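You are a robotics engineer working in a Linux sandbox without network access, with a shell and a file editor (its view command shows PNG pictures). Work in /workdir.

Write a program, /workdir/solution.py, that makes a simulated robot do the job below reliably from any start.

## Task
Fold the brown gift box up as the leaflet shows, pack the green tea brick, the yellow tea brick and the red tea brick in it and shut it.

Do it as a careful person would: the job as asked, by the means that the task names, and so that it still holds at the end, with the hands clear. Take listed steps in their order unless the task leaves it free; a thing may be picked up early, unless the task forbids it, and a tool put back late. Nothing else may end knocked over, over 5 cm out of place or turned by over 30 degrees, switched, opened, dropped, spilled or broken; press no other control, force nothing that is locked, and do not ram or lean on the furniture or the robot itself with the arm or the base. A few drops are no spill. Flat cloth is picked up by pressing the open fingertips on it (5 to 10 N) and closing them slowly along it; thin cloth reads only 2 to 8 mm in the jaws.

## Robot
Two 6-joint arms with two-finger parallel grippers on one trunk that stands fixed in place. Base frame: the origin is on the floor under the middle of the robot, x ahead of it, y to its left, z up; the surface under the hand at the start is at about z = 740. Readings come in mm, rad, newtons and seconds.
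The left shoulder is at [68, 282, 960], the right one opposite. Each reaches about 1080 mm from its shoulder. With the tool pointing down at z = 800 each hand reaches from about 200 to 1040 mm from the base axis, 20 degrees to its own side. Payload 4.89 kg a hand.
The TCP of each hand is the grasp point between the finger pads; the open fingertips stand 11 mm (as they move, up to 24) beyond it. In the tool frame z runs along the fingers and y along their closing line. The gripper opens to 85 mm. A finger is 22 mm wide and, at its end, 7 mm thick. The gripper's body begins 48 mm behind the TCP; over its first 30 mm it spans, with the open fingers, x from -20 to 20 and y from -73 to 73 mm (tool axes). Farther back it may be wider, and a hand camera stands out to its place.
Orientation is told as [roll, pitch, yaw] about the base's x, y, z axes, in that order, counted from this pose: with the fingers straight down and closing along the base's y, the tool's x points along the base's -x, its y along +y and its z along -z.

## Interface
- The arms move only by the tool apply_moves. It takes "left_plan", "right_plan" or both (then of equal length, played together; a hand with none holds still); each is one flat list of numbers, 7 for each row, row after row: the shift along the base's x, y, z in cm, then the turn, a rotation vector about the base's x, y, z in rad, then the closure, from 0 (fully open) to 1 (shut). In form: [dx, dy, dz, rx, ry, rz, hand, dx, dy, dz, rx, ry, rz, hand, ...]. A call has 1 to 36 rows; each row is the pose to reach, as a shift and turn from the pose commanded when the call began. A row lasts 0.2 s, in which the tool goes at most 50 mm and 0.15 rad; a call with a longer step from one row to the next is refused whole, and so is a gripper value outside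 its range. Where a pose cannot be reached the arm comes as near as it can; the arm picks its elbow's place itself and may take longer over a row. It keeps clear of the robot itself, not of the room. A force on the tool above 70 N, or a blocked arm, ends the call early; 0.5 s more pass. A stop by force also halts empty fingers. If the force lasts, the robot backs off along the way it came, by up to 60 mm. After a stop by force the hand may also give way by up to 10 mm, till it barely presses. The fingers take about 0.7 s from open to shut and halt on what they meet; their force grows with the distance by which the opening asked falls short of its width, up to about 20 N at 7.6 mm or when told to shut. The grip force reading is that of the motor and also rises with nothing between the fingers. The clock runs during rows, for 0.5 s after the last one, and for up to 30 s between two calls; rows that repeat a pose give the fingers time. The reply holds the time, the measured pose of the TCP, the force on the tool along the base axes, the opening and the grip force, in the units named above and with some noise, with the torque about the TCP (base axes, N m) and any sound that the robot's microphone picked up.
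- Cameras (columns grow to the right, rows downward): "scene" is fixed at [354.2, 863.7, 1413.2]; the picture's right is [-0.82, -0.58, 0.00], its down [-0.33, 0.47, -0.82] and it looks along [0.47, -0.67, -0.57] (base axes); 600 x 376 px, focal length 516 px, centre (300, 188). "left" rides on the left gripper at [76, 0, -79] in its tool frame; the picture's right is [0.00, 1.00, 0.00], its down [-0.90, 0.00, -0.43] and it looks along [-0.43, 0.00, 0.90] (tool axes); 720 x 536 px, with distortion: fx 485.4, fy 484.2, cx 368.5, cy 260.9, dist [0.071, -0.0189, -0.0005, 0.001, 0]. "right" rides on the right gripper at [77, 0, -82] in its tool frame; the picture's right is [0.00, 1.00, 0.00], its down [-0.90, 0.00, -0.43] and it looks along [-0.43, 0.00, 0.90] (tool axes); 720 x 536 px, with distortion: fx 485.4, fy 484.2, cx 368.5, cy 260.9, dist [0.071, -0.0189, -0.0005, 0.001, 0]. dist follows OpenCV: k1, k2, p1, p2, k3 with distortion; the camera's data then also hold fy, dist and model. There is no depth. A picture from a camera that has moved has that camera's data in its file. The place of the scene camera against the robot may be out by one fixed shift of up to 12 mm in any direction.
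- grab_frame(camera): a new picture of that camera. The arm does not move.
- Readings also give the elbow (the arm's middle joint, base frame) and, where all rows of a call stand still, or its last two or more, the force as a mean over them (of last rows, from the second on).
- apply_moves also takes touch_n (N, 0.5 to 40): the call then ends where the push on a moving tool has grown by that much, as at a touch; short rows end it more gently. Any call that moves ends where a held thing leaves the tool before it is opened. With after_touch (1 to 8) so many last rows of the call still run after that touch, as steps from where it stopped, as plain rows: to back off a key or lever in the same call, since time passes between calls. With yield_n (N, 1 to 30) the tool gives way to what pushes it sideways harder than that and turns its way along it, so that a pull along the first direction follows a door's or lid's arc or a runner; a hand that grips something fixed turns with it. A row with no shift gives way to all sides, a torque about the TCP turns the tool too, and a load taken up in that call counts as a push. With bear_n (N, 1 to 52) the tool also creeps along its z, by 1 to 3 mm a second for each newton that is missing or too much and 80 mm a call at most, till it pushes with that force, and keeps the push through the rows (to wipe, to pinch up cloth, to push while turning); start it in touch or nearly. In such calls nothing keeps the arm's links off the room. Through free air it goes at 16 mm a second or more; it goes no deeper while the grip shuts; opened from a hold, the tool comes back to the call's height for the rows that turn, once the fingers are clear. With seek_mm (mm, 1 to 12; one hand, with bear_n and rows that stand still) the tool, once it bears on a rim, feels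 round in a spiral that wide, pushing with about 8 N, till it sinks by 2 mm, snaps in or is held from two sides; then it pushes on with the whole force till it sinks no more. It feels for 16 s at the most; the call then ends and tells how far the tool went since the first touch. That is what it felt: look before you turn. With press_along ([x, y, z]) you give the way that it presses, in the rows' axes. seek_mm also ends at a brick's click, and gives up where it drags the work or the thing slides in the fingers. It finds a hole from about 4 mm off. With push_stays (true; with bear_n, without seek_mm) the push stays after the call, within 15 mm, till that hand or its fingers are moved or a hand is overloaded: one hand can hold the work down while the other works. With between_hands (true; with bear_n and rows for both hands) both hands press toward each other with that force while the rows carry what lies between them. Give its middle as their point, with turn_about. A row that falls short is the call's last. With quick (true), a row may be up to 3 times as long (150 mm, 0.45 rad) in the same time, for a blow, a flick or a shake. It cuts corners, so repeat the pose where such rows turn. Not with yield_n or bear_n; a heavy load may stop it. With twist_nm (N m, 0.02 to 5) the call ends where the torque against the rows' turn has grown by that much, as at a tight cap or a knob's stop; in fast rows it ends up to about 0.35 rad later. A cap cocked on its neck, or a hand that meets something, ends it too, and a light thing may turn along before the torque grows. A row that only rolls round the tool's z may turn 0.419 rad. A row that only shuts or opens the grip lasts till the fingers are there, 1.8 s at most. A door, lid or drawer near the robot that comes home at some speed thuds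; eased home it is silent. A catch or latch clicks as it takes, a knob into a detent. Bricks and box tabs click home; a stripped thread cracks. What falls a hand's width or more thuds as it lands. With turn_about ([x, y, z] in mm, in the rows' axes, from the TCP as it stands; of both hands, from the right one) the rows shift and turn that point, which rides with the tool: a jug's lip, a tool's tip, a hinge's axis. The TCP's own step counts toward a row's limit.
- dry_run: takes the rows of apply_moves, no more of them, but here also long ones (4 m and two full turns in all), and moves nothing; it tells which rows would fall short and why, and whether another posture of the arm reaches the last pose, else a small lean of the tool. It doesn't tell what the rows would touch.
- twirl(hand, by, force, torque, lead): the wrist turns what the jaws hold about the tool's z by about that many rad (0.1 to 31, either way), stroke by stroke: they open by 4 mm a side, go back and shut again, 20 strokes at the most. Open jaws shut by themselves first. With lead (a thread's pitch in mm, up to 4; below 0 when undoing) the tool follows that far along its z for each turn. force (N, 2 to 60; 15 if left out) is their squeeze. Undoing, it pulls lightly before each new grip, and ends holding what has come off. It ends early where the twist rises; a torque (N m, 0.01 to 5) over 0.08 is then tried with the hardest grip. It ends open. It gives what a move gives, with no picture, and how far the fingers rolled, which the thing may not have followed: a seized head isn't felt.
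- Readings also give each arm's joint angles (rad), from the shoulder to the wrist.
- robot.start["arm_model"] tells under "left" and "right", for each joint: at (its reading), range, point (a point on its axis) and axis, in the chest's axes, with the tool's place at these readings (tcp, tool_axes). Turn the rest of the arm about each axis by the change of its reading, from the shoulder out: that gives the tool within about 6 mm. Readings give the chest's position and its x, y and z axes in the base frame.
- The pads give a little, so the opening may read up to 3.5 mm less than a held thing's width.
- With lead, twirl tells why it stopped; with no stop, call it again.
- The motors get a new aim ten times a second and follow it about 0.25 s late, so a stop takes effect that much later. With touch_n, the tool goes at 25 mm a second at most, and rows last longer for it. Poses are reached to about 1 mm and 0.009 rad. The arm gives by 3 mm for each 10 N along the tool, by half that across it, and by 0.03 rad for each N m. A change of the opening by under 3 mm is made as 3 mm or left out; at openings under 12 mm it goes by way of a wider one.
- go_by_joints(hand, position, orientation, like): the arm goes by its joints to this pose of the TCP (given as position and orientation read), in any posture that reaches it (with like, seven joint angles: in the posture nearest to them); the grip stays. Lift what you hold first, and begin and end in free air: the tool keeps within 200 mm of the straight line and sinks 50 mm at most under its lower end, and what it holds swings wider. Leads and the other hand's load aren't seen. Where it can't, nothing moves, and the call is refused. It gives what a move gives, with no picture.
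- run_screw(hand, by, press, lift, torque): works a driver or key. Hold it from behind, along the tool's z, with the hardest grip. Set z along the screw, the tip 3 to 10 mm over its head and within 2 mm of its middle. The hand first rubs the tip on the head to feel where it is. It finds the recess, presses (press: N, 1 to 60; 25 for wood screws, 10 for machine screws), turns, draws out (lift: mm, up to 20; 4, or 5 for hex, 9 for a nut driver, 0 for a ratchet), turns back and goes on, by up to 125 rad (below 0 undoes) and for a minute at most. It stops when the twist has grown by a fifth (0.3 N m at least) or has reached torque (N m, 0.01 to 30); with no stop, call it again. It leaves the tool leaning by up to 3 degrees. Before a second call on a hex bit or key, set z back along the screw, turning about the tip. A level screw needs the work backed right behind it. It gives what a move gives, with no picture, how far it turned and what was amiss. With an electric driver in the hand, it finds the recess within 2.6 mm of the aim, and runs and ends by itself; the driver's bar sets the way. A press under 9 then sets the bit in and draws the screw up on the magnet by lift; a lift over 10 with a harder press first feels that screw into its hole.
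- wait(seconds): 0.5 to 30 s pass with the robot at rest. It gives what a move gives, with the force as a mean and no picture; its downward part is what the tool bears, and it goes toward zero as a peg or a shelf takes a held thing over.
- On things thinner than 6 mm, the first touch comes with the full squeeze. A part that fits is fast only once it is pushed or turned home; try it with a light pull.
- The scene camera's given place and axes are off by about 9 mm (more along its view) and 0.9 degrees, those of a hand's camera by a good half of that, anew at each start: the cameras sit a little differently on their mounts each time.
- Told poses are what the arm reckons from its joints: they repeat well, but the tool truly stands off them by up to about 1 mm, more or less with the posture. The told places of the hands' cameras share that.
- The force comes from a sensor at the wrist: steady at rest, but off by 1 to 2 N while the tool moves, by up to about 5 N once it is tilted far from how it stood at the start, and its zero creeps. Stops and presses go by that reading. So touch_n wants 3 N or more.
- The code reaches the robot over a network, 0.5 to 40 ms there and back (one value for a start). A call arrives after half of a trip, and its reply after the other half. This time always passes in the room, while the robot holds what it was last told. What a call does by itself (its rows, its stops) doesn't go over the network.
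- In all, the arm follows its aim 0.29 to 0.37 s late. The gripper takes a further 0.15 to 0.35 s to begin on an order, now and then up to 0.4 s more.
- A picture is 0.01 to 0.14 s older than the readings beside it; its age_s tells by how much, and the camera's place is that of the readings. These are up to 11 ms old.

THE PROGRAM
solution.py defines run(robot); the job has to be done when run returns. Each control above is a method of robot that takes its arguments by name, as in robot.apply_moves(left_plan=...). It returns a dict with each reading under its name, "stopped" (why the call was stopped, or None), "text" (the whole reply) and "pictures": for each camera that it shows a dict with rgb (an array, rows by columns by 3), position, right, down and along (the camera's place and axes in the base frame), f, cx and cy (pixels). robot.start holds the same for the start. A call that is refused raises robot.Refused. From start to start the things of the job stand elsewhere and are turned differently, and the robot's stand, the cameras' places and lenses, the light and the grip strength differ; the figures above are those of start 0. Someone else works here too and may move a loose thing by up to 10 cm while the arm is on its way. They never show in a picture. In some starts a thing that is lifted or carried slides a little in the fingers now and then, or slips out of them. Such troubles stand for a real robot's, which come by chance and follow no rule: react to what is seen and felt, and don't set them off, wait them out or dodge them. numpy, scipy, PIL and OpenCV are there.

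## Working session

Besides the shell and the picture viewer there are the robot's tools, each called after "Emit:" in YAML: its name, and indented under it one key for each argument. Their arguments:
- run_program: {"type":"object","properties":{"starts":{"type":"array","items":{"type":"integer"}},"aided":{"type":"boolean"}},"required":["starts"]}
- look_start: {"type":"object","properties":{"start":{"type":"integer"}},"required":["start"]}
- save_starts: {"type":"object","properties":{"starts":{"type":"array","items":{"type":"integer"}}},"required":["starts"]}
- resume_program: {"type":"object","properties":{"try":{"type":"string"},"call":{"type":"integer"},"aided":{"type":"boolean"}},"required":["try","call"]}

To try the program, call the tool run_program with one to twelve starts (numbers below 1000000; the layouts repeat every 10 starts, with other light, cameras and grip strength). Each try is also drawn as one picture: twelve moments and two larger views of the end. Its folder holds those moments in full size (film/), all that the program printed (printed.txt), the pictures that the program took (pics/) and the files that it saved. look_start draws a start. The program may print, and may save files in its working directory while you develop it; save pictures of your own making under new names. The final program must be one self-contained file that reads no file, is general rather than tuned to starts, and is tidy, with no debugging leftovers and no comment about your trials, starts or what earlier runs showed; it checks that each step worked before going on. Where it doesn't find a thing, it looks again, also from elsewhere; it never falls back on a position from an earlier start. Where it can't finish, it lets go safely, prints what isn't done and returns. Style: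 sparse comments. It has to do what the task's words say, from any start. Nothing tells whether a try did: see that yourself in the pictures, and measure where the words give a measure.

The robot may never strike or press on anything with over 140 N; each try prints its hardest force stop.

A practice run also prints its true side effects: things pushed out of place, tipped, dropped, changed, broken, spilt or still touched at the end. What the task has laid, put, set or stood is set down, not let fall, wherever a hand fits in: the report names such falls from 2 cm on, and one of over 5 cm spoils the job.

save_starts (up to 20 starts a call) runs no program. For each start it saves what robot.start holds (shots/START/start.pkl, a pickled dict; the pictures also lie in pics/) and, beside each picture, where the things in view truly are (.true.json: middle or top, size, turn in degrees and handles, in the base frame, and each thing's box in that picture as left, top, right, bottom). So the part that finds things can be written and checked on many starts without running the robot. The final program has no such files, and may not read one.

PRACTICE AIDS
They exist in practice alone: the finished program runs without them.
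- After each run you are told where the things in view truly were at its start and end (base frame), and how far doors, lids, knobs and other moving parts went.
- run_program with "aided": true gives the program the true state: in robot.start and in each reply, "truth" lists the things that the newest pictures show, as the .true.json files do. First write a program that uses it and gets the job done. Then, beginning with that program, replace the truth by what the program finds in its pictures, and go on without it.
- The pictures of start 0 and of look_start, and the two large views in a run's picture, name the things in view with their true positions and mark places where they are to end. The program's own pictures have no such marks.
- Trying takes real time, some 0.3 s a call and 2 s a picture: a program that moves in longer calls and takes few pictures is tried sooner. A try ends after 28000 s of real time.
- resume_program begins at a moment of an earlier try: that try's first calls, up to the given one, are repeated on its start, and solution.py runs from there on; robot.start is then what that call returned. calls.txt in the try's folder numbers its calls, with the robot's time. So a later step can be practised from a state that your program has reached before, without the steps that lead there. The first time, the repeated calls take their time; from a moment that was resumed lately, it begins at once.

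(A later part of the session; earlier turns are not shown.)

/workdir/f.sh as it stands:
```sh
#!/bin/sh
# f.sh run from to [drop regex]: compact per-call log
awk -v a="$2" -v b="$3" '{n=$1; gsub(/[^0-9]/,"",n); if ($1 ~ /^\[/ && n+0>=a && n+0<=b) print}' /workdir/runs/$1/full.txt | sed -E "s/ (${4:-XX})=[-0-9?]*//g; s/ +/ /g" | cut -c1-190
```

Emit:
run_program:
  starts: [21,22,24,26,27,28,29,36]
  aided: true

```text
start 21: the program ran to its end; ended at 1767 s after 787 calls; force stops 0; side effects: tea brick was let fall 4 cm into its place; picture: runs/047_start21/film.png
truly, at the start (base frame, mm): brown gift box middle [766.0, -71.0, 741.0], turned -62.0 degrees; tea brick middle [890.0, -291.0, 749.0], turned 43.0 degrees; brown gift box inside top [768.0, -70.0, 743.0], turned -62.0 degrees; tea brick middle [1066.0, -199.0, 749.0], turned -117.0 degrees; tea brick middle [855.0, 220.0, 749.0], turned 92.0 degrees; brown gift box inner wall middle [644.0, -135.0, 741.0], turned to -0.0 degrees (shut 90.0, open 0.0); brown gift box right front ear middle [739.0, -209.0, 741.0], turned to -0.0 degrees (shut 90.0, open 0.0); brown gift box wall top middle [667.0, -124.0, 741.0], turned to -0.0 degrees (shut 90.0, open 0.0); brown gift box front wall middle [690.0, -111.0, 741.0], turned to -0.0 degrees (shut 90.0, open 0.0); brown gift box right side middle [817.0, -167.0, 741.0], turned to 0.0 degrees (shut 90.0, open 0.0); brown gift box left front ear middle [636.0, -16.0, 741.0], turned to -0.0 degrees (shut 90.0, open 0.0); brown gift box left side middle [715.0, 26.0, 741.0], turned to 0.0 degrees (shut 90.0, open 0.0); brown gift box left back ear middle [791.0, 66.0, 741.0], turned to 0.0 degrees (shut 90.0, open 0.0); brown gift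 box right back ear middle [893.0, -126.0, 741.0], turned to 0.0 degrees (shut 90.0, open 0.0); brown gift box back wall middle [843.0, -30.0, 741.0], turned to -0.0 degrees (shut 90.0, open 0.0)
truly, at the end (base frame, mm): brown gift box middle [730.0, 1.0, 741.0], turned 180.0 degrees; tea brick middle [795.0, 25.0, 771.0], turned 0.0 degrees; brown gift box inside top [730.0, -1.0, 743.0], turned 180.0 degrees; tea brick middle [798.0, -371.0, 749.0], turned -117.0 degrees; brown gift box wall top middle [731.0, 62.0, 788.0], turned to 72.4 degrees (shut 90.0, open 0.0); brown gift box left lid wing middle [812.0, -129.0, 828.0], turned to 87.8 degrees (shut 90.0, open 0.0); brown gift box left side middle [818.0, 0.0, 764.0], turned to 88.4 degrees (shut 90.0, open 0.0); brown gift box left back ear middle [792.0, -61.0, 765.0], turned to 88.2 degrees (shut 90.0, open 0.0); brown gift box inner wall middle [731.0, 58.0, 766.0], turned to 106.3 degrees (shut 90.0, open 0.0); brown gift box lid flap middle [729.0, -176.0, 872.0], turned to 59.9 degrees (shut 90.0, open 0.0); brown gift box lid middle [730.0, -138.0, 814.0], turned to 0.2 degrees (shut 90.0, open 0.0); brown gift box front wall middle [731.0, 65.0, 764.0], turned to 89.7 degrees (shut 90.0, open 0.0); brown gift box back wall middle [730.0, -80.0, 757.0], turned to 43.9 degrees (shut 90.0, open 0.0); brown gift box right lid wing middle [647.0, -128.0, 828.0], turned to 88.9 degrees (shut 90.0, open 0.0); brown gift box right back ear middle [668.0, -60.0, 764.0], turned to 88.5 degrees (shut 90.0, open 0.0); brown gift box right side middle [643.0, 1.0, 764.0], turned to 88.7 degrees (shut 90.0, open 0.0)
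truly, parts that move: brown gift box inner wall turns from 90 (shut) to 0 (open) degrees: -0 at the start, -0 to 119.9 on the way, 106.3 at the end; brown gift box right front ear turns from 90 (shut) to 0 (open) degrees: -0 at the start, -38.5 to 140.8 on the way, 89.6 at the end; brown gift box wall top turns from 90 (shut) to 0 (open) degrees: -0 at the start, -0 to 79.6 on the way, 72.4 at the end; brown gift box front wall turns from 90 (shut) to 0 (open) degrees: -0 at the start, -0.1 to 92.1 on the way, 89.7 at the end; brown gift box right side turns from 90 (shut) to 0 (open) degrees: 0 at the start, 0 to 148.9 on the way, 88.7 at the end; brown gift box left front ear turns from 90 (shut) to 0 (open) degrees: -0 at the start, -40.8 to 141.1 on the way, 89.6 at the end; brown gift box left side turns from 90 (shut) to 0 (open) degrees: 0 at the start, 0 to 149.5 on the way, 88.4 at the end; brown gift box left back ear turns from 90 (shut) to 0 (open) degrees: 0 at the start, -40.8 to 148.3 on the way, 88.2 at the end

start 22: the program ran to its end; ended at 1069 s after 378 calls; force stops 0; side effects: none; picture: runs/047_start22/film.png
truly, at the start (base frame, mm): brown gift box middle [828.0, 2.0, 741.0], turned 4.0 degrees; tea brick middle [796.0, -297.0, 749.0], turned -111.0 degrees; brown gift box inside top [828.0, 3.0, 743.0], turned 4.0 degrees; tea brick middle [626.0, -77.0, 749.0], turned 127.0 degrees; tea brick middle [840.0, 342.0, 749.0], turned -61.0 degrees; brown gift box left lid wing middle [716.0, 164.0, 741.0], turned to 0.0 degrees (shut 90.0, open 0.0); brown gift box left front ear middle [726.0, -96.0, 741.0], turned to -0.0 degrees (shut 90.0, open 0.0); brown gift box inner wall middle [838.0, -136.0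, 741.0], turned to 0.0 degrees (shut 90.0, open 0.0); brown gift box wall top middle [836.0, -111.0, 741.0], turned to -0.0 degrees (shut 90.0, open 0.0); brown gift box left back ear middle [713.0, 79.0, 741.0], turned to 0.0 degrees (shut 90.0, open 0.0); brown gift box front wall middle [834.0, -85.0, 741.0], turned to -0.0 degrees (shut 90.0, open 0.0); brown gift box lid flap middle [809.0, 246.0, 741.0], turned to 0.0 degrees (shut 90.0, open 0.0); brown gift box lid middle [815.0, 169.0, 741.0], turned to -0.0 degrees (shut 90.0, open 0.0); brown gift box left side middle [719.0, -7.0, 741.0], turned to 0.0 degrees (shut 90.0, open 0.0)
truly, at the end (base frame, mm): brown gift box middle [672.0, 5.0, 741.0], turned 179.0 degrees; brown gift box right front ear middle [615.0, 67.0, 764.0], turned to 89.6 degrees (shut 90.0, open 0.0); brown gift box right back ear middle [610.0, -55.0, 764.0], turned to 89.4 degrees (shut 90.0, open 0.0); brown gift box right lid wing middle [589.0, 2.0, 770.0], turned to 87.6 degrees (shut 90.0, open 0.0); brown gift box right side middle [586.0, 6.0, 764.0], turned to 89.9 degrees (shut 90.0, open 0.0); brown gift box wall top middle [673.0, 66.0, 787.0], turned to 86.7 degrees (shut 90.0, open 0.0); brown gift box lid flap middle [673.0, 57.0, 769.0], turned to 86.7 degrees (shut 90.0, open 0.0); brown gift box front wall middle [674.0, 69.0, 764.0], turned to 89.3 degrees (shut 90.0, open 0.0); brown gift box lid middle [672.0, -3.0, 787.0], turned to 92.7 degrees (shut 90.0, open 0.0); brown gift box back wall middle [671.0, -61.0, 764.0], turned to 87.1 degrees (shut 90.0, open 0.0); brown gift box inner wall middle [673.0, 62.0, 765.0], turned to 92.5 degrees (shut 90.0, open 0.0); brown gift box left side middle [759.0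, 3.0, 764.0], turned to 89.9 degrees (shut 90.0, open 0.0)
truly, parts that move: brown gift box left lid wing turns from 90 (shut) to 0 (open) degrees: 0 at the start, 0 to 150.6 on the way, 88.7 at the end; brown gift box left front ear turns from 90 (shut) to 0 (open) degrees: -0 at the start, -42.4 to 141.4 on the way, 89.6 at the end; brown gift box inner wall turns from 90 (shut) to 0 (open) degrees: 0 at the start, 0 to 109 on the way, 92.5 at the end; brown gift box wall top turns from 90 (shut) to 0 (open) degrees: -0 at the start, -0 to 98.3 on the way, 86.7 at the end; brown gift box left back ear turns from 90 (shut) to 0 (open) degrees: 0 at the start, -42.3 to 148.8 on the way, 89.3 at the end; brown gift box front wall turns from 90 (shut) to 0 (open) degrees: -0 at the start, -0.1 to 91.8 on the way, 89.3 at the end; brown gift box lid flap turns from 90 (shut) to 0 (open) degrees: 0 at the start, 0 to 102.5 on the way, 86.7 at the end; brown gift box lid turns from 90 (shut) to 0 (open) degrees: -0 at the start, -1.3 to 92.7 on the way, 92.7 at the end

start 24: the program ran to its end; ended at 1113 s after 396 calls; force stops 0; side effects: none; picture: runs/047_start24/film.png
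truly, at the start (base frame, mm): brown gift box middle [773.0, 18.0, 741.0], turned -108.0 degrees; tea brick middle [724.0, -216.0, 749.0], turned 74.0 degrees; brown gift box inside top [775.0, 17.0, 743.0], turned -108.0 degrees; tea brick middle [841.0, -227.0, 749.0], turned -44.0 degrees; tea brick middle [848.0, 279.0, 749.0], turned 22.0 degrees; brown gift box right front ear middle [655.0, -59.0, 741.0], turned to -0.0 degrees (shut 90.0, open 0.0); brown gift box right side middle [740.0, -86.0, 741.0], turned to 0.0 degrees (shut 90.0, open 0.0); brown gift box right back ear middle [822.0, -112.0, 741.0], turned to 0.0 degrees (shut 90.0, open 0.0); brown gift box front wall middle [690.0, 44.0, 741.0], turned to -0.0 degrees (shut 90.0, open 0.0); brown gift box wall top middle [666.0, 52.0, 741.0], turned to -0.0 degrees (shut 90.0, open 0.0); brown gift box right lid wing middle [906.0, -128.0, 741.0], turned to 0.0 degrees (shut 90.0, open 0.0); brown gift box inner wall middle [641.0, 59.0, 741.0], turned to -0.0 degrees (shut 90.0, open 0.0); brown gift box back wall middle [856.0, -8.0, 741.0], turned to -0.0 degrees (shut 90.0, open 0.0); brown gift box left front ear middle [721.0, 149.0, 741.0], turned to -0.0 degrees (shut 90.0, open 0.0); brown gift box lid middle [933.0, -33.0, 741.0], turned to -0.0 degrees (shut 90.0, open 0.0)
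truly, at the end (base frame, mm): brown gift box middle [731.0, 4.0, 741.0], turned -180.0 degrees; brown gift box right front ear middle [673.0, 65.0, 764.0], turned to 89.6 degrees (shut 90.0, open 0.0); brown gift box right back ear middle [670.0, -57.0, 764.0], turned to 89.4 degrees (shut 90.0, open 0.0); brown gift box right lid wing middle [649.0, 0.0, 770.0], turned to 89.5 degrees (shut 90.0, open 0.0); brown gift box right side middle [644.0, 4.0, 764.0], turned to 89.9 degrees (shut 90.0, open 0.0); brown gift box wall top middle [731.0, 65.0, 787.0], turned to 85.2 degrees (shut 90.0, open 0.0); brown gift box lid flap middle [731.0, 57.0, 769.0], turned to 86.8 degrees (shut 90.0, open 0.0); brown gift box lid middle [731.0, -3.0, 787.0], turned to 92.6 degrees (shut 90.0, open 0.0); brown gift box front wall middle [731.0, 69.0, 764.0], turned to 89.4 degrees (shut 90.0, open 0.0); brown gift box back wall middle [731.0, -61.0, 764.0], turned to 87.1 degrees (shut 90.0, open 0.0); brown gift box inner wall middle [731.0, 62.0, 765.0], turned to 93.8 degrees (shut 90.0, open 0.0); brown gift box left side middle [818.0, 4.0, 764.0], turned to 89.9 degrees (shut 90.0, open 0.0)
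truly, parts that move: brown gift box right front ear turns from 90 (shut) to 0 (open) degrees: -0 at the start, -39.7 to 140.5 on the way, 89.6 at the end; brown gift box right side turns from 90 (shut) to 0 (open) degrees: 0 at the start, 0 to 149.2 on the way, 89.9 at the end; brown gift box right back ear turns from 90 (shut) to 0 (open) degrees: 0 at the start, -39.6 to 150.2 on the way, 89.4 at the end; brown gift box front wall turns from 90 (shut) to 0 (open) degrees: -0 at the start, -0.1 to 92 on the way, 89.4 at the end; brown gift box wall top turns from 90 (shut) to 0 (open) degrees: -0 at the start, -0 to 98.3 on the way, 85.2 at the end; brown gift box right lid wing turns from 90 (shut) to 0 (open) degrees: 0 at the start, 0 to 151.3 on the way, 89.5 at the end; brown gift box inner wall turns from 90 (shut) to 0 (open) degrees: -0 at the start, -0 to 106.2 on the way, 93.8 at the end; brown gift box back wall turns from 90 (shut) to 0 (open) degrees: -0 at the start, -0.4 to 90.6 on the way, 87.1 at the end

start 26: the program ran to its end; ended at 1742 s after 789 calls; force stops 0; side effects: tea brick was let fall 4 cm into its place; picture: runs/047_start26/film.png
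truly, at the start (base frame, mm): brown gift box middle [846.0, 55.0, 741.0], turned 59.0 degrees; tea brick middle [735.0, -181.0, 749.0], turned -124.0 degrees; brown gift box inside top [845.0, 56.0, 743.0], turned 59.0 degrees; tea brick middle [932.0, -279.0, 749.0], turned 35.0 degrees; tea brick middle [912.0, 314.0, 749.0], turned 12.0 degrees; brown gift box right lid wing middle [752.0, 229.0, 741.0], turned to 0.0 degrees (shut 90.0, open 0.0); brown gift box lid flap middle [637.0, 183.0, 741.0], turned to -0.0 degrees (shut 90.0, open 0.0); brown gift box lid middle [703.0, 143.0, 741.0], turned to -0.0 degrees (shut 90.0, open 0.0); brown gift box right back ear middle [829.0, 193.0, 741.0], turned to 0.0 degrees (shut 90.0, open 0.0); brown gift box back wall middle [772.0, 101.0, 741.0], turned to -0.0 degrees (shut 90.0, open 0.0); brown gift box left lid wing middle [649.0, 60.0, 741.0], turned to 0.0 degrees (shut 90.0, open 0.0); brown gift box right side middle [903.0, 149.0, 741.0], turned to -0.0 degrees (shut 90.0, open 0.0); brown gift box left back ear middle [716.0, 7.0, 741.0], turned to 0.0 degrees (shut 90.0, open 0.0); brown gift box left side middle [789.0, -38.0, 741.0], turned to 0.0 degrees (shut 90.0, open 0.0); brown gift box left front ear middle [865.0, -84.0, 741.0], turned to -0.0 degrees (shut 90.0, open 0.0); brown gift box right front ear middle [979.0, 102.0, 741.0], turned to -0.0 degrees (shut 90.0, open 0.0)
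truly, at the end (base frame, mm): brown gift box middle [782.0, 0.0, 741.0], turned 179.0 degrees; tea brick middle [843.0, 26.0, 770.0], turned 179.0 degrees; brown gift box inside top [782.0, -1.0, 743.0], turned 179.0 degrees; tea brick middle [932.0, -279.0, 749.0], turned 35.0 degrees; brown gift box wall top middle [783.0, 61.0, 787.0], turned to 78.6 degrees (shut 90.0, open 0.0); brown gift box left lid wing middle [863.0, -128.0, 829.0], turned to 88.7 degrees (shut 90.0, open 0.0); brown gift box lid flap middle [780.0, -174.0, 875.0], turned to 58.9 degrees (shut 90.0, open 0.0); brown gift box lid middle [781.0, -137.0, 815.0], turned to 0.5 degrees (shut 90.0, open 0.0); brown gift box inner wall middle [783.0, 58.0, 766.0], turned to 100.3 degrees (shut 90.0, open 0.0); brown gift box front wall middle [783.0, 65.0, 764.0], turned to 89.5 degrees (shut 90.0, open 0.0); brown gift box left side middle [869.0, -1.0, 764.0], turned to 88.4 degrees (shut 90.0, open 0.0); brown gift box right lid wing middle [700.0, -126.0, 829.0], turned to 92.9 degrees (shut 90.0, open 0.0); brown gift box left back ear middle [843.0, -62.0, 765.0], turned to 88.0 degrees (shut 90.0, open 0.0); brown gift box right front ear middle [724.0, 62.0, 765.0], turned to 89.6 degrees (shut 90.0, open 0.0); brown gift box back wall middle [781.0, -80.0, 758.0], turned to 44.9 degrees (shut 90.0, open 0.0); brown gift box right back ear middle [720.0, -60.0, 764.0], turned to 89.3 degrees (shut 90.0, open 0.0)
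truly, parts that move: brown gift box right lid wing turns from 90 (shut) to 0 (open) degrees: 0 at the start, 0 to 155.4 on the way, 92.9 at the end; brown gift box lid flap turns from 90 (shut) to 0 (open) degrees: -0 at the start, -0 to 100.5 on the way, 58.9 at the end; brown gift box lid turns from 90 (shut) to 0 (open) degrees: -0 at the start, -1.4 to 12.1 on the way, 0.5 at the end; brown gift box right back ear turns from 90 (shut) to 0 (open) degrees: 0 at the start, -34.9 to 150 on the way, 89.3 at the end; brown gift box back wall turns from 90 (shut) to 0 (open) degrees: -0 at the start, -0.4 to 90 on the way, 44.9 at the end; brown gift box left lid wing turns from 90 (shut) to 0 (open) degrees: 0 at the start, 0 to 148.4 on the way, 88.7 at the end; brown gift box right side turns from 90 (shut) to 0 (open) degrees: -0 at the start, -0 to 148.1 on the way, 88.8 at the end; brown gift box left back ear turns from 90 (shut) to 0 (open) degrees: 0 at the start, -39.5 to 148.4 on the way, 88 at the end

start 27: the program ran to its end; ended at 1155 s after 423 calls; force stops 0; side effects: tea brick was let fall 4 cm into its place; picture: runs/047_start27/film.png
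truly, at the start (base frame, mm): brown gift box middle [774.0, 102.0, 741.0], turned -159.0 degrees; tea brick middle [736.0, -190.0, 749.0], turned 12.0 degrees; brown gift box inside top [775.0, 101.0, 743.0], turned -159.0 degrees; tea brick middle [811.0, -279.0, 749.0], turned 98.0 degrees; tea brick middle [908.0, 383.0, 749.0], turned 78.0 degrees; brown gift box right back ear middle [703.0, -17.0, 741.0], turned to 0.0 degrees (shut 90.0, open 0.0); brown gift box right lid wing middle [742.0, -93.0, 741.0], turned to 0.0 degrees (shut 90.0, open 0.0); brown gift box right side middle [672.0, 64.0, 741.0], turned to 0.0 degrees (shut 90.0, open 0.0); brown gift box inner wall middle [725.0, 231.0, 741.0], turned to 0.0 degrees (shut 90.0, open 0.0); brown gift box wall top middle [734.0, 208.0, 741.0], turned to -0.0 degrees (shut 90.0, open 0.0); brown gift box right front ear middle [641.0, 147.0, 741.0], turned to -0.0 degrees (shut 90.0, open 0.0); brown gift box front wall middle [744.0, 183.0, 741.0], turned to -0.0 degrees (shut 90.0, open 0.0); brown gift box lid middle [833.0, -55.0, 741.0], turned to -0.0 degrees (shut 90.0, open 0.0); brown gift box back wall middle [805.0, 21.0, 741.0], turned to -0.0 degrees (shut 90.0, open 0.0); brown gift box lid flap middle [861.0, -127.0, 741.0], turned to 0.0 degrees (shut 90.0, open 0.0); brown gift box left front ear middle [845.0, 224.0, 741.0], turned to -0.0 degrees (shut 90.0, open 0.0)
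truly, at the end (base frame, mm): brown gift box middle [682.0, 4.0, 741.0], turned -180.0 degrees; brown gift box right front ear middle [624.0, 65.0, 764.0], turned to 89.6 degrees (shut 90.0, open 0.0); brown gift box right back ear middle [621.0, -57.0, 764.0], turned to 89.3 degrees (shut 90.0, open 0.0); brown gift box right lid wing middle [601.0, 0.0, 776.0], turned to 90.8 degrees (shut 90.0, open 0.0); brown gift box right side middle [596.0, 4.0, 764.0], turned to 89.9 degrees (shut 90.0, open 0.0); brown gift box wall top middle [682.0, 65.0, 787.0], turned to 85.4 degrees (shut 90.0, open 0.0); brown gift box lid flap middle [682.0, 57.0, 780.0], turned to 90.3 degrees (shut 90.0, open 0.0); brown gift box lid middle [682.0, -4.0, 792.0], turned to 87.7 degrees (shut 90.0, open 0.0); brown gift box front wall middle [682.0, 68.0, 764.0], turned to 89.3 degrees (shut 90.0, open 0.0); brown gift box inner wall middle [682.0, 61.0, 765.0], turned to 93.7 degrees (shut 90.0, open 0.0); brown gift box back wall middle [683.0, -61.0, 764.0], turned to 86.7 degrees (shut 90.0, open 0.0); brown gift box left side middle [769.0, 4.0, 764.0], turned to 90.0 degrees (shut 90.0, open 0.0)
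truly, parts that move: brown gift box right back ear turns from 90 (shut) to 0 (open) degrees: 0 at the start, -43.1 to 149.8 on the way, 89.3 at the end; brown gift box right lid wing turns from 90 (shut) to 0 (open) degrees: 0 at the start, 0 to 153.4 on the way, 90.8 at the end; brown gift box right side turns from 90 (shut) to 0 (open) degrees: 0 at the start, 0 to 150 on the way, 89.9 at the end; brown gift box inner wall turns from 90 (shut) to 0 (open) degrees: 0 at the start, 0 to 108.7 on the way, 93.7 at the end; brown gift box wall top turns from 90 (shut) to 0 (open) degrees: -0 at the start, -0 to 98.2 on the way, 85.4 at the end; brown gift box right front ear turns from 90 (shut) to 0 (open) degrees: -0 at the start, -43.1 to 139.6 on the way, 89.6 at the end; brown gift box front wall turns from 90 (shut) to 0 (open) degrees: -0 at the start, -0.1 to 91.4 on the way, 89.3 at the end; brown gift box lid turns from 90 (shut) to 0 (open) degrees: -0 at the start, -1.3 to 88 on the way, 87.7 at the end

start 28: the program ran to its end; ended at 1109 s after 406 calls; force stops 0; side effects: none; picture: runs/047_start28/film.png
truly, at the start (base frame, mm): brown gift box middle [764.0, 79.0, 741.0], turned -50.0 degrees; tea brick middle [852.0, -215.0, 749.0], turned -41.0 degrees; brown gift box inside top [766.0, 80.0, 743.0], turned -50.0 degrees; tea brick middle [933.0, -74.0, 749.0], turned -119.0 degrees; tea brick middle [755.0, 339.0, 749.0], turned 171.0 degrees; brown gift box inner wall middle [659.0, -10.0, 741.0], turned to 0.0 degrees (shut 90.0, open 0.0); brown gift box wall top middle [678.0, 6.0, 741.0], turned to -0.0 degrees (shut 90.0, open 0.0); brown gift box front wall middle [698.0, 23.0, 741.0], turned to -0.0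 degrees (shut 90.0, open 0.0); brown gift box right front ear middle [766.0, -62.0, 741.0], turned to -0.0 degrees (shut 90.0, open 0.0); brown gift box left side middle [694.0, 162.0, 741.0], turned to 0.0 degrees (shut 90.0, open 0.0); brown gift box left back ear middle [760.0, 218.0, 741.0], turned to 0.0 degrees (shut 90.0, open 0.0); brown gift box left front ear middle [626.0, 105.0, 741.0], turned to -0.0 degrees (shut 90.0, open 0.0); brown gift box left lid wing middle [831.0, 265.0, 741.0], turned to 0.0 degrees (shut 90.0, open 0.0); brown gift box right side middle [835.0, -4.0, 741.0], turned to 0.0 degrees (shut 90.0, open 0.0); brown gift box back wall middle [831.0, 135.0, 741.0], turned to -0.0 degrees (shut 90.0, open 0.0)
truly, at the end (base frame, mm): brown gift box middle [682.0, 3.0, 741.0], turned -180.0 degrees; brown gift box inside top [682.0, 2.0, 743.0], turned -180.0 degrees; brown gift box right front ear middle [624.0, 64.0, 764.0], turned to 89.6 degrees (shut 90.0, open 0.0); brown gift box right back ear middle [621.0, -58.0, 764.0], turned to 89.4 degrees (shut 90.0, open 0.0); brown gift box right lid wing middle [600.0, -1.0, 770.0], turned to 88.9 degrees (shut 90.0, open 0.0); brown gift box wall top middle [682.0, 64.0, 787.0], turned to 85.5 degrees (shut 90.0, open 0.0); brown gift box right side middle [595.0, 3.0, 764.0], turned to 90.0 degrees (shut 90.0, open 0.0); brown gift box lid flap middle [682.0, 56.0, 769.0], turned to 86.7 degrees (shut 90.0, open 0.0); brown gift box front wall middle [682.0, 68.0, 764.0], turned to 89.4 degrees (shut 90.0, open 0.0); brown gift box lid middle [682.0, -4.0, 787.0], turned to 92.6 degrees (shut 90.0, open 0.0); brown gift box inner wall middle [682.0, 61.0, 765.0], turned to 93.7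 degrees (shut 90.0, open 0.0); brown gift box back wall middle [682.0, -62.0, 764.0], turned to 87.1 degrees (shut 90.0, open 0.0); brown gift box left side middle [768.0, 4.0, 764.0], turned to 89.9 degrees (shut 90.0, open 0.0)
truly, parts that move: brown gift box inner wall turns from 90 (shut) to 0 (open) degrees: 0 at the start, 0 to 109.3 on the way, 93.7 at the end; brown gift box wall top turns from 90 (shut) to 0 (open) degrees: -0 at the start, -0 to 98.5 on the way, 85.5 at the end; brown gift box front wall turns from 90 (shut) to 0 (open) degrees: -0 at the start, -0.1 to 91.6 on the way, 89.4 at the end; brown gift box right front ear turns from 90 (shut) to 0 (open) degrees: -0 at the start, -47.1 to 140.7 on the way, 89.6 at the end; brown gift box left side turns from 90 (shut) to 0 (open) degrees: 0 at the start, 0 to 149.9 on the way, 89.9 at the end; brown gift box left back ear turns from 90 (shut) to 0 (open) degrees: 0 at the start, -42.6 to 148.1 on the way, 89.3 at the end; brown gift box left front ear turns from 90 (shut) to 0 (open) degrees: -0 at the start, -42.6 to 141.4 on the way, 89.6 at the end; brown gift box left lid wing turns from 90 (shut) to 0 (open) degrees: 0 at the start, 0 to 151.7 on the way, 89.7 at the end

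start 29: the program ran to its end; ended at 1027 s after 363 calls; force stops 0; side effects: none; picture: runs/047_start29/film.png
truly, at the start (base frame, mm): brown gift box middle [735.0, 63.0, 741.0], turned -81.0 degrees; tea brick middle [749.0, -157.0, 749.0], turned -157.0 degrees; brown gift box inside top [737.0, 64.0, 743.0], turned -81.0 degrees; tea brick middle [831.0, -337.0, 749.0], turned -20.0 degrees; tea brick middle [761.0, 317.0, 749.0], turned 127.0 degrees; brown gift box left front ear middle [630.0, 157.0, 741.0], turned to -0.0 degrees (shut 90.0, open 0.0); brown gift box inner wall middle [599.0, 41.0, 741.0], turned to -0.0 degrees (shut 90.0, open 0.0); brown gift box wall top middle [624.0, 46.0, 741.0], turned to -0.0 degrees (shut 90.0, open 0.0); brown gift box front wall middle [650.0, 50.0, 741.0], turned to -0.0 degrees (shut 90.0, open 0.0); brown gift box left side middle [718.0, 171.0, 741.0], turned to 0.0 degrees (shut 90.0, open 0.0); brown gift box right front ear middle [665.0, -58.0, 741.0], turned to -0.0 degrees (shut 90.0, open 0.0); brown gift box left back ear middle [803.0, 185.0, 741.0], turned to 0.0 degrees (shut 90.0, open 0.0)
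truly, at the end (base frame, mm): brown gift box middle [682.0, 4.0, 741.0], turned -180.0 degrees; brown gift box right front ear middle [624.0, 65.0, 764.0], turned to 89.6 degrees (shut 90.0, open 0.0); brown gift box right back ear middle [621.0, -57.0, 764.0], turned to 89.4 degrees (shut 90.0, open 0.0); brown gift box right lid wing middle [599.0, -1.0, 770.0], turned to 88.1 degrees (shut 90.0, open 0.0); brown gift box wall top middle [682.0, 65.0, 787.0], turned to 84.8 degrees (shut 90.0, open 0.0); brown gift box right side middle [595.0, 4.0, 764.0], turned to 89.9 degrees (shut 90.0, open 0.0); brown gift box lid flap middle [682.0, 57.0, 769.0], turned to 86.8 degrees (shut 90.0, open 0.0); brown gift box front wall middle [682.0, 68.0, 764.0], turned to 89.4 degrees (shut 90.0, open 0.0); brown gift box inner wall middle [682.0, 61.0, 765.0], turned to 94.3 degrees (shut 90.0, open 0.0); brown gift box lid middle [682.0, -3.0, 787.0], turned to 92.6 degrees (shut 90.0, open 0.0); brown gift box back wall middle [682.0, -61.0, 764.0], turned to 87.1 degrees (shut 90.0, open 0.0); brown gift box left side middle [768.0, 4.0, 764.0], turned to 89.9 degrees (shut 90.0, open 0.0)
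truly, parts that move: brown gift box left front ear turns from 90 (shut) to 0 (open) degrees: -0 at the start, -44.5 to 141.2 on the way, 89.6 at the end; brown gift box inner wall turns from 90 (shut) to 0 (open) degrees: -0 at the start, -0 to 109.2 on the way, 94.3 at the end; brown gift box wall top turns from 90 (shut) to 0 (open) degrees: -0 at the start, -0 to 98.1 on the way, 84.8 at the end; brown gift box front wall turns from 90 (shut) to 0 (open) degrees: -0 at the start, -0.2 to 92.1 on the way, 89.4 at the end; brown gift box left side turns from 90 (shut) to 0 (open) degrees: 0 at the start, 0 to 150.4 on the way, 89.9 at the end; brown gift box right front ear turns from 90 (shut) to 0 (open) degrees: -0 at the start, -37.2 to 140.4 on the way, 89.6 at the end; brown gift box left back ear turns from 90 (shut) to 0 (open) degrees: 0 at the start, -44.4 to 146.3 on the way, 89.3 at the end; brown gift box right side turns from 90 (shut) to 0 (open) degrees: 0 at the start, 0 to 148.6 on the way, 89.9 at the end

start 36: the program ran to its end; ended at 1190 s after 458 calls; force stops 0; side effects: none; picture: runs/047_start36/film.png
truly, at the start (base frame, mm): brown gift box middle [846.0, 55.0, 741.0], turned 59.0 degrees; tea brick middle [735.0, -181.0, 749.0], turned -124.0 degrees; brown gift box inside top [845.0, 56.0, 743.0], turned 59.0 degrees; tea brick middle [932.0, -279.0, 749.0], turned 35.0 degrees; tea brick middle [912.0, 314.0, 749.0], turned 12.0 degrees; brown gift box right lid wing middle [752.0, 229.0, 741.0], turned to 0.0 degrees (shut 90.0, open 0.0); brown gift box lid flap middle [637.0, 183.0, 741.0], turned to -0.0 degrees (shut 90.0, open 0.0); brown gift box lid middle [703.0, 143.0, 741.0], turned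 to -0.0 degrees (shut 90.0, open 0.0); brown gift box right back ear middle [829.0, 193.0, 741.0], turned to 0.0 degrees (shut 90.0, open 0.0); brown gift box back wall middle [772.0, 101.0, 741.0], turned to -0.0 degrees (shut 90.0, open 0.0); brown gift box right side middle [903.0, 149.0, 741.0], turned to -0.0 degrees (shut 90.0, open 0.0); brown gift box left lid wing middle [649.0, 60.0, 741.0], turned to 0.0 degrees (shut 90.0, open 0.0); brown gift box left side middle [789.0, -38.0, 741.0], turned to 0.0 degrees (shut 90.0, open 0.0); brown gift box left back ear middle [716.0, 7.0, 741.0], turned to 0.0 degrees (shut 90.0, open 0.0); brown gift box left front ear middle [865.0, -84.0, 741.0], turned to -0.0 degrees (shut 90.0, open 0.0); brown gift box right front ear middle [979.0, 102.0, 741.0], turned to -0.0 degrees (shut 90.0, open 0.0)
truly, at the end (base frame, mm): brown gift box middle [780.0, 5.0, 741.0], turned 180.0 degrees; brown gift box right front ear middle [722.0, 67.0, 764.0], turned to 89.6 degrees (shut 90.0, open 0.0); brown gift box right back ear middle [718.0, -55.0, 764.0], turned to 89.5 degrees (shut 90.0, open 0.0); brown gift box right lid wing middle [698.0, 1.0, 770.0], turned to 89.4 degrees (shut 90.0, open 0.0); brown gift box right side middle [693.0, 6.0, 764.0], turned to 89.2 degrees (shut 90.0, open 0.0); brown gift box wall top middle [781.0, 66.0, 787.0], turned to 77.0 degrees (shut 90.0, open 0.0); brown gift box lid flap middle [780.0, 58.0, 768.0], turned to 86.6 degrees (shut 90.0, open 0.0); brown gift box inner wall middle [781.0, 63.0, 766.0], turned to 101.8 degrees (shut 90.0, open 0.0); brown gift box front wall middle [781.0, 70.0, 764.0], turned to 89.5 degrees (shut 90.0, open 0.0); brown gift box back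 wall middle [780.0, -60.0, 764.0], turned to 87.2 degrees (shut 90.0, open 0.0); brown gift box lid middle [780.0, -2.0, 786.0], turned to 92.9 degrees (shut 90.0, open 0.0); brown gift box left side middle [867.0, 5.0, 764.0], turned to 89.2 degrees (shut 90.0, open 0.0)
truly, parts that move: brown gift box right lid wing turns from 90 (shut) to 0 (open) degrees: 0 at the start, 0 to 151.2 on the way, 89.4 at the end; brown gift box lid flap turns from 90 (shut) to 0 (open) degrees: -0 at the start, -0 to 105.2 on the way, 86.6 at the end; brown gift box lid turns from 90 (shut) to 0 (open) degrees: -0 at the start, -1.3 to 92.9 on the way, 92.9 at the end; brown gift box right back ear turns from 90 (shut) to 0 (open) degrees: 0 at the start, -37.2 to 150.7 on the way, 89.5 at the end; brown gift box back wall turns from 90 (shut) to 0 (open) degrees: -0 at the start, -0.5 to 90.6 on the way, 87.2 at the end; brown gift box right side turns from 90 (shut) to 0 (open) degrees: -0 at the start, -0 to 148.6 on the way, 89.2 at the end; brown gift box left lid wing turns from 90 (shut) to 0 (open) degrees: 0 at the start, 0 to 150.4 on the way, 89 at the end; brown gift box left side turns from 90 (shut) to 0 (open) degrees: 0 at the start, 0 to 149.1 on the way, 89.2 at the end
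```

```bash
cd /workdir; for r in 047_start36 047_start21 046_start31 047_start24; do echo "# $r"; a=$(grep "== 5" runs/$r/log.txt | awk '{print $6}'); sh f.sh $r $((a+12)) $((a+26)) 'LBE|RBE|LFE|RFE|LS|RS' | cut -c1-150 | grep -v "fit q"; done
```

```text
# 047_start36
[174] l:[47 0 4] F[-1.8 0. 17.7] r:[-52 -1 7] F[ 1.9 -1.5 1. ] w28.1 box[1 0] 0 FW=88 IW=105 WT=47
[175] l:[46 0 4] F[-2.1 0.3 18. ] r:[-54 0 6] F[ 3.4 -1.2 -1.8] w22.8 box[1 0] 0 FW=89 IW=113 WT=46
[176] l:[47 0 4] F[-1.6 0.3 17.7] r:[-56 -1 5] F[-1.9 -1.1 0.1] w16.3 box[1 0] 0 FW=90 IW=121 WT=48
[177] l:[47 0 4] F[-1.3 0.2 17.5] r:[-60 0 5] F[-5.3 -1.1 0.2] w10.0 box[1 0] 0 FW=91 IW=122 WT=57
[178] l:[47 0 4] F[-1.1 0.3 17.9] r:[-60 0 6] F[ 0.9 0.5 -2.1] w9.2 box[1 0] 0 1 FW=91 IW=120 WT=59
[179] l:[ 15 121 87] F[ 0.2 -0. -0.2] box[1 0] 0 FW=91 IW=120 WT=60
[180] r:[15 0 8] F[-0.6 -0.2 -0.4] w9.2 box[76 0] 0 FW=91 IW=120 WT=60
[181] l:[-60 55 58] F[-0.5 -0.1 2.2] box[1 0] 0 FW=91 IW=120 WT=60
[182] l:[-60 55 56] F[-4. -0.2 24.1] r:[-60 -1 6] F[ 0.9 -0.3 -7. ] w9.2 box[ 1 -1] -1 FW=90 IW=119 WT=60
[183] l:[-59 55 55] F[-2.6 -0.6 22.8] r:[-60 0 9] F[1.8 0.5 0.7] w13.7 box[ 1 -1] -1 FW=90 IW=106 WT=70
[184] l:[-59 55 55] F[-2.9 -0.6 22.9] r:[-60 0 9] F[ 0.1 -0.1 1.1] w9.2 box[ 1 -1] -1 FW=90 IW=110 WT=70
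[185] l:[-59 55 55] F[-4.5 -0.4 30.3] box[ 1 -1] -1 FW=90 IW=110 WT=70
 [186] TEXT ['heard: click, click']
[186] l:[-58 55 54] F[-1.4 -0.9 27.5] r:[-61 -1 9] F[-0.5 -0.2 -0.2] w13.2 box[ 1 -1] -1 FW=91 IW=98 WT=81
[187] l:[-60 121 87] F[-0.6 -0.2 -0.4] box[0 1] -1 FW=89 IW=98 WT=81
[188] r:[-60 -1 9] F[-0.5 -0.1 -0.1] w25.9 box[0 1] -1 FW=89 IW=98 WT=81
# 047_start21
[140] l:[47 0 4] F[-0.1 1.6 15.3] r:[-51 -1 6] F[0.1 0.3 1.6] w28.2 box[2 0] 0 FW=88 IW=96 WT=57
[141] l:[47 0 4] F[-0.3 1.7 15.1] r:[-54 -1 4] F[-1.9 -1.2 -0.4] w21.1 box[2 0] 0 FW=89 IW=106 WT=57
 [142] STOP stopped in row 4 (right hand): the held thing left the tool; the commanded pose is now the measured one
[142] r:[-55 0 5] F[-0.5 -0.3 -1. ] w16.0 box[3 0] -1 FW=90 IW=113 WT=57
[143] l:[48 0 4] F[ 2. 1.8 16.5] r:[-55 0 5] F[ 1. -0. -1.1] w15.7 box[3 0] -1 FW=90 IW=114 WT=57
[144] l:[48 0 4] F[ 1.8 1.7 16.4] r:[-58 0 5] F[-2. 1.3 -0.7] w9.3 box[3 0] 0 FW=91 IW=120 WT=59
[145] l:[48 0 4] F[ 1. 1.7 17. ] r:[-58 0 6] F[ 3.4 0.5 -2.5] w9.3 box[3 0] 0 FW=91 IW=120 WT=60
[146] l:[ 15 121 85] F[-0.8 0.7 -0.5] box[2 0] 0 FW=90 IW=119 WT=60
[147] r:[15 0 8] F[ 0. 0.2 -1.1] w9.3 box[76 -1] 0 FW=90 IW=119 WT=60
[148] l:[-60 55 58] F[-1. 1.9 2.9] box[ 1 -1] -1 1 FW=90 IW=119 WT=60
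[149] l:[-59 55 56] F[-7. 1.4 26.2] r:[-60 -1 6] F[ 2.5 -2.1 -6.8] w9.3 box[ 2 -1] -1 1 FW=90 IW=115 WT=65
 [150] TEXT ['heard: click, click']
[150] l:[-58 55 54] F[-3. 0.4 21.5] r:[-60 0 9] F[-0.2 -0.2 -1.2] w12.8 box[ 1 -1] -1 FW=91 IW=99 WT=80
[151] l:[-60 121 85] F[-1. 0.4 -0.3] box[ 1 -1] -1 FW=90 IW=99 WT=80
[152] r:[-60 0 8] F[-0.1 -0.2 -1. ] w25.6 box[ 1 -1] -1 FW=90 IW=99 WT=80
[153] r:[-60 0 90] F[ 0.2 0.4 -1. ] w25.6 box[ 1 -1] -1 FW=90 IW=99 WT=80
[154] l:[ 12 114 281] F[-0.9 0.6 -0.5] r:[ 10 -114 283] F[ 1.1 0.3 -0.3] box[ 1 -1] -1 FW=90 IW=99 WT=80
# 046_start31
[147] l:[47 0 4] F[-0.8 2.1 16.2] r:[-52 0 9] F[-1.8 0.3 4.9] w27.3 box[ 0 -1] -0 FW=90 IW=64 WT=91
[148] l:[47 0 4] F[-0.6 2. 16.2] r:[-54 0 7] F[-0.9 -0.1 3.7] w23.1 box[ 0 -1] -0 FW=89 IW=70 WT=91
[149] l:[47 0 4] F[ 0. 1.5 16. ] r:[-56 0 8] F[-3. 0.3 3.7] w18.5 box[ 0 -1] -0 FW=89 IW=90 WT=78
[150] l:[47 0 4] F[ 0.8 1.9 15.5] r:[-59 -1 8] F[-6.4 -0.2 4.8] w10.9 box[ 0 -1] -0 FW=90 IW=108 WT=70
[151] l:[47 0 4] F[ 0.4 1.9 15.8] r:[-60 0 8] F[-2.2 -0.1 -0.1] w9.1 box[ 0 -1] -0 FW=90 IW=110 WT=70
[152] l:[ 13 121 86] F[-0.9 0.4 0.2] box[ 1 -1] -0 FW=90 IW=110 WT=70
[153] r:[14 0 8] F[-0.5 -0.2 0.3] w9.1 box[74 0] -0 FW=90 IW=110 WT=70
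[154] l:[-60 55 58] F[-1.3 0.8 0.9] box[1 0] -0 FW=90 IW=110 WT=70
[155] l:[-59 55 55] F[-4.1 0.3 22.2] box[1 0] -0 FW=90 IW=109 WT=71
 [156] TEXT ['heard: click, click']
[156] l:[-58 55 54] F[-2.1 -0.7 18. ] r:[-60 0 9] F[-0.2 0.1 0.3] w13.3 box[ 1 -1] -0 FW=90 IW=94 WT=84
[157] l:[-60 121 86] F[-1.2 0.2 0.3] box[1 0] -0 FW=89 IW=94 WT=84
[158] r:[-60 0 9] F[-0.3 0.7 0.3] w26.0 box[1 0] -0 FW=89 IW=94 WT=84
[159] r:[-60 0 90] F[ 0.1 0.1 -0.1] w26.0 box[1 0] -0 FW=89 IW=94 WT=84
[160] l:[ 12 114 282] F[-0.9 0.2 0.2] r:[ 11 -114 283] F[1.2 2.2 0.9] box[1 0] -0 FW=89 IW=94 WT=84
# 047_start24
[140] l:[47 0 4] F[-1.6 0.1 19.8] r:[-51 0 8] F[ 1.4 -0.7 4. ] w27.9 box[1 0] -0 FW=88 IW=57 WT=97
[141] l:[47 0 4] F[-1.7 -0.1 20.1] r:[-54 0 7] F[ 0.6 -1. 2.5] w23.1 box[1 0] -0 FW=89 IW=70 WT=91
[142] l:[47 0 4] F[-1.4 -0.2 19.5] r:[-56 0 8] F[-1.6 -0.1 3.3] w17.7 box[1 0] -0 FW=89 IW=91 WT=77
[143] l:[48 0 4] F[-0.8 -0.1 19.2] r:[-60 0 8] F[-5.1 -1.9 4.6] w9.2 box[1 0] -0 FW=90 IW=106 WT=74
[144] l:[48 0 4] F[-1.2 0.2 19.9] r:[-60 0 8] F[ 2. 0.2 -0.7] w9.2 box[1 0] -0 FW=90 IW=106 WT=75
[145] l:[ 15 121 86] F[-0.7 0.4 0.4] box[1 0] -0 FW=90 IW=106 WT=75
[146] r:[16 0 8] F[-0.3 -0. -0.5] w9.2 box[76 -1] -0 FW=90 IW=106 WT=75
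[147] l:[-60 55 58] F[-0.6 -0.6 0. ] box[ 1 -1] -0 FW=90 IW=106 WT=75
[148] l:[-60 55 55] F[-6.1 -1.5 21.4] box[ 1 -1] -0 FW=90 IW=105 WT=75
 [149] TEXT ['heard: click, click']
[149] l:[-59 55 54] F[-4.2 -0.2 20.4] r:[-60 0 9] F[-0.5 -0.3 -0.6] w13.3 box[ 1 -1] -0 FW=91 IW=94 WT=86
[150] l:[-60 121 86] F[-1. 0.3 -0.1] box[ 1 -1] -0 FW=89 IW=94 WT=86
[151] r:[-60 0 8] F[-0.6 -0.7 -0.6] w25.8 box[ 1 -1] -0 FW=89 IW=94 WT=86
[152] r:[-60 0 91] F[ 0.7 -0.4 -0.4] w25.8 box[ 1 -1] -0 FW=89 IW=94 WT=86
[153] l:[ 9 114 282] F[-0.7 0.1 -0.5] r:[ 13 -114 282] F[ 0.3 -1.6 -0.2] box[ 1 -1] -0 FW=89 IW=94 WT=86
```

```bash
cd /workdir; for r in runs/04[0467]_*; do echo -n "${r#runs/}: "; grep -oE " WT=[0-9]+( |$)" $r/full.txt | uniq | tr -d '\n' | sed 's/ *WT=/ /g' | awk '{s="";for(i=1;i<=NF;i++) if($i>68) s=s" "$i; print s}' | cut -c1-110; done
```

```text
040_start11:  98 98 96 83 70 71 72 85 86 85
040_start16:  88 93 97 92 79 72 73 80 83 84 83 84 83
040_start20:  70 99 98 97 93 80 70 72 87 86
040_start22:  80 98 98 97 84 75 72 76 84
040_start23:  74 98 97 96 82 71 74 87 86 87 86
040_start24:  98 98 92 80 70 71 72 73 84 85 84 85 84 85
040_start27:  81 98 97 95 80 71 72 86 85 86 85
040_start28:  72 98 97 96 79 70 71 73 86 85
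044_start21:  69 71 80
044_start25:  69 98 98 96 80 70 71 72 85 84 85 88 94 92
044_start26:  98 97 81 70 71 75 84 85 84 85 84
044_start29:  86 88 94 93 80 70 71 85 84 83
044_start30:  80 98 98 96 83 70 71 72 85
044_start33:  98 97 84 77 72 80 86 88 91 90 89 88
046_start31:  81 86 91 78 70 71 84 85 83 82
046_start32:  82 98 98 96 80 70 71 73 85
046_start34:  98 97 94 73 78 86
046_start35:  98 97 95 78 72 80 85 86 85
046_start36: 046_start37:  80 98 98 97 85 70 81 85
046_start38:  75 98 97 94 79 70 71 72 85 84
046_start39:  77 98 98 97 86 75 71 72 76 86 85
046_start40:  98 98 90 79 72 73 80 87 86 87 86
046_start43:  89 95 97 96 85 80 86
047_start21:  80 79 78 77 76 75 74 72
047_start22:  79 98 97 87 75 71 76 88 87
047_start24:  98 97 91 77 74 75 86 85 86 85
047_start26:  72 75 74 72 70 82 80 79
047_start27:  81 98 97 96 82 70 72 73 86 87 86 85 86 85
047_start28:  79 98 98 95 80 70 71 72 86 85 86
047_start29:  74 98 98 97 82 70 71 73 86 85
047_start36:  70 81 79 77
```

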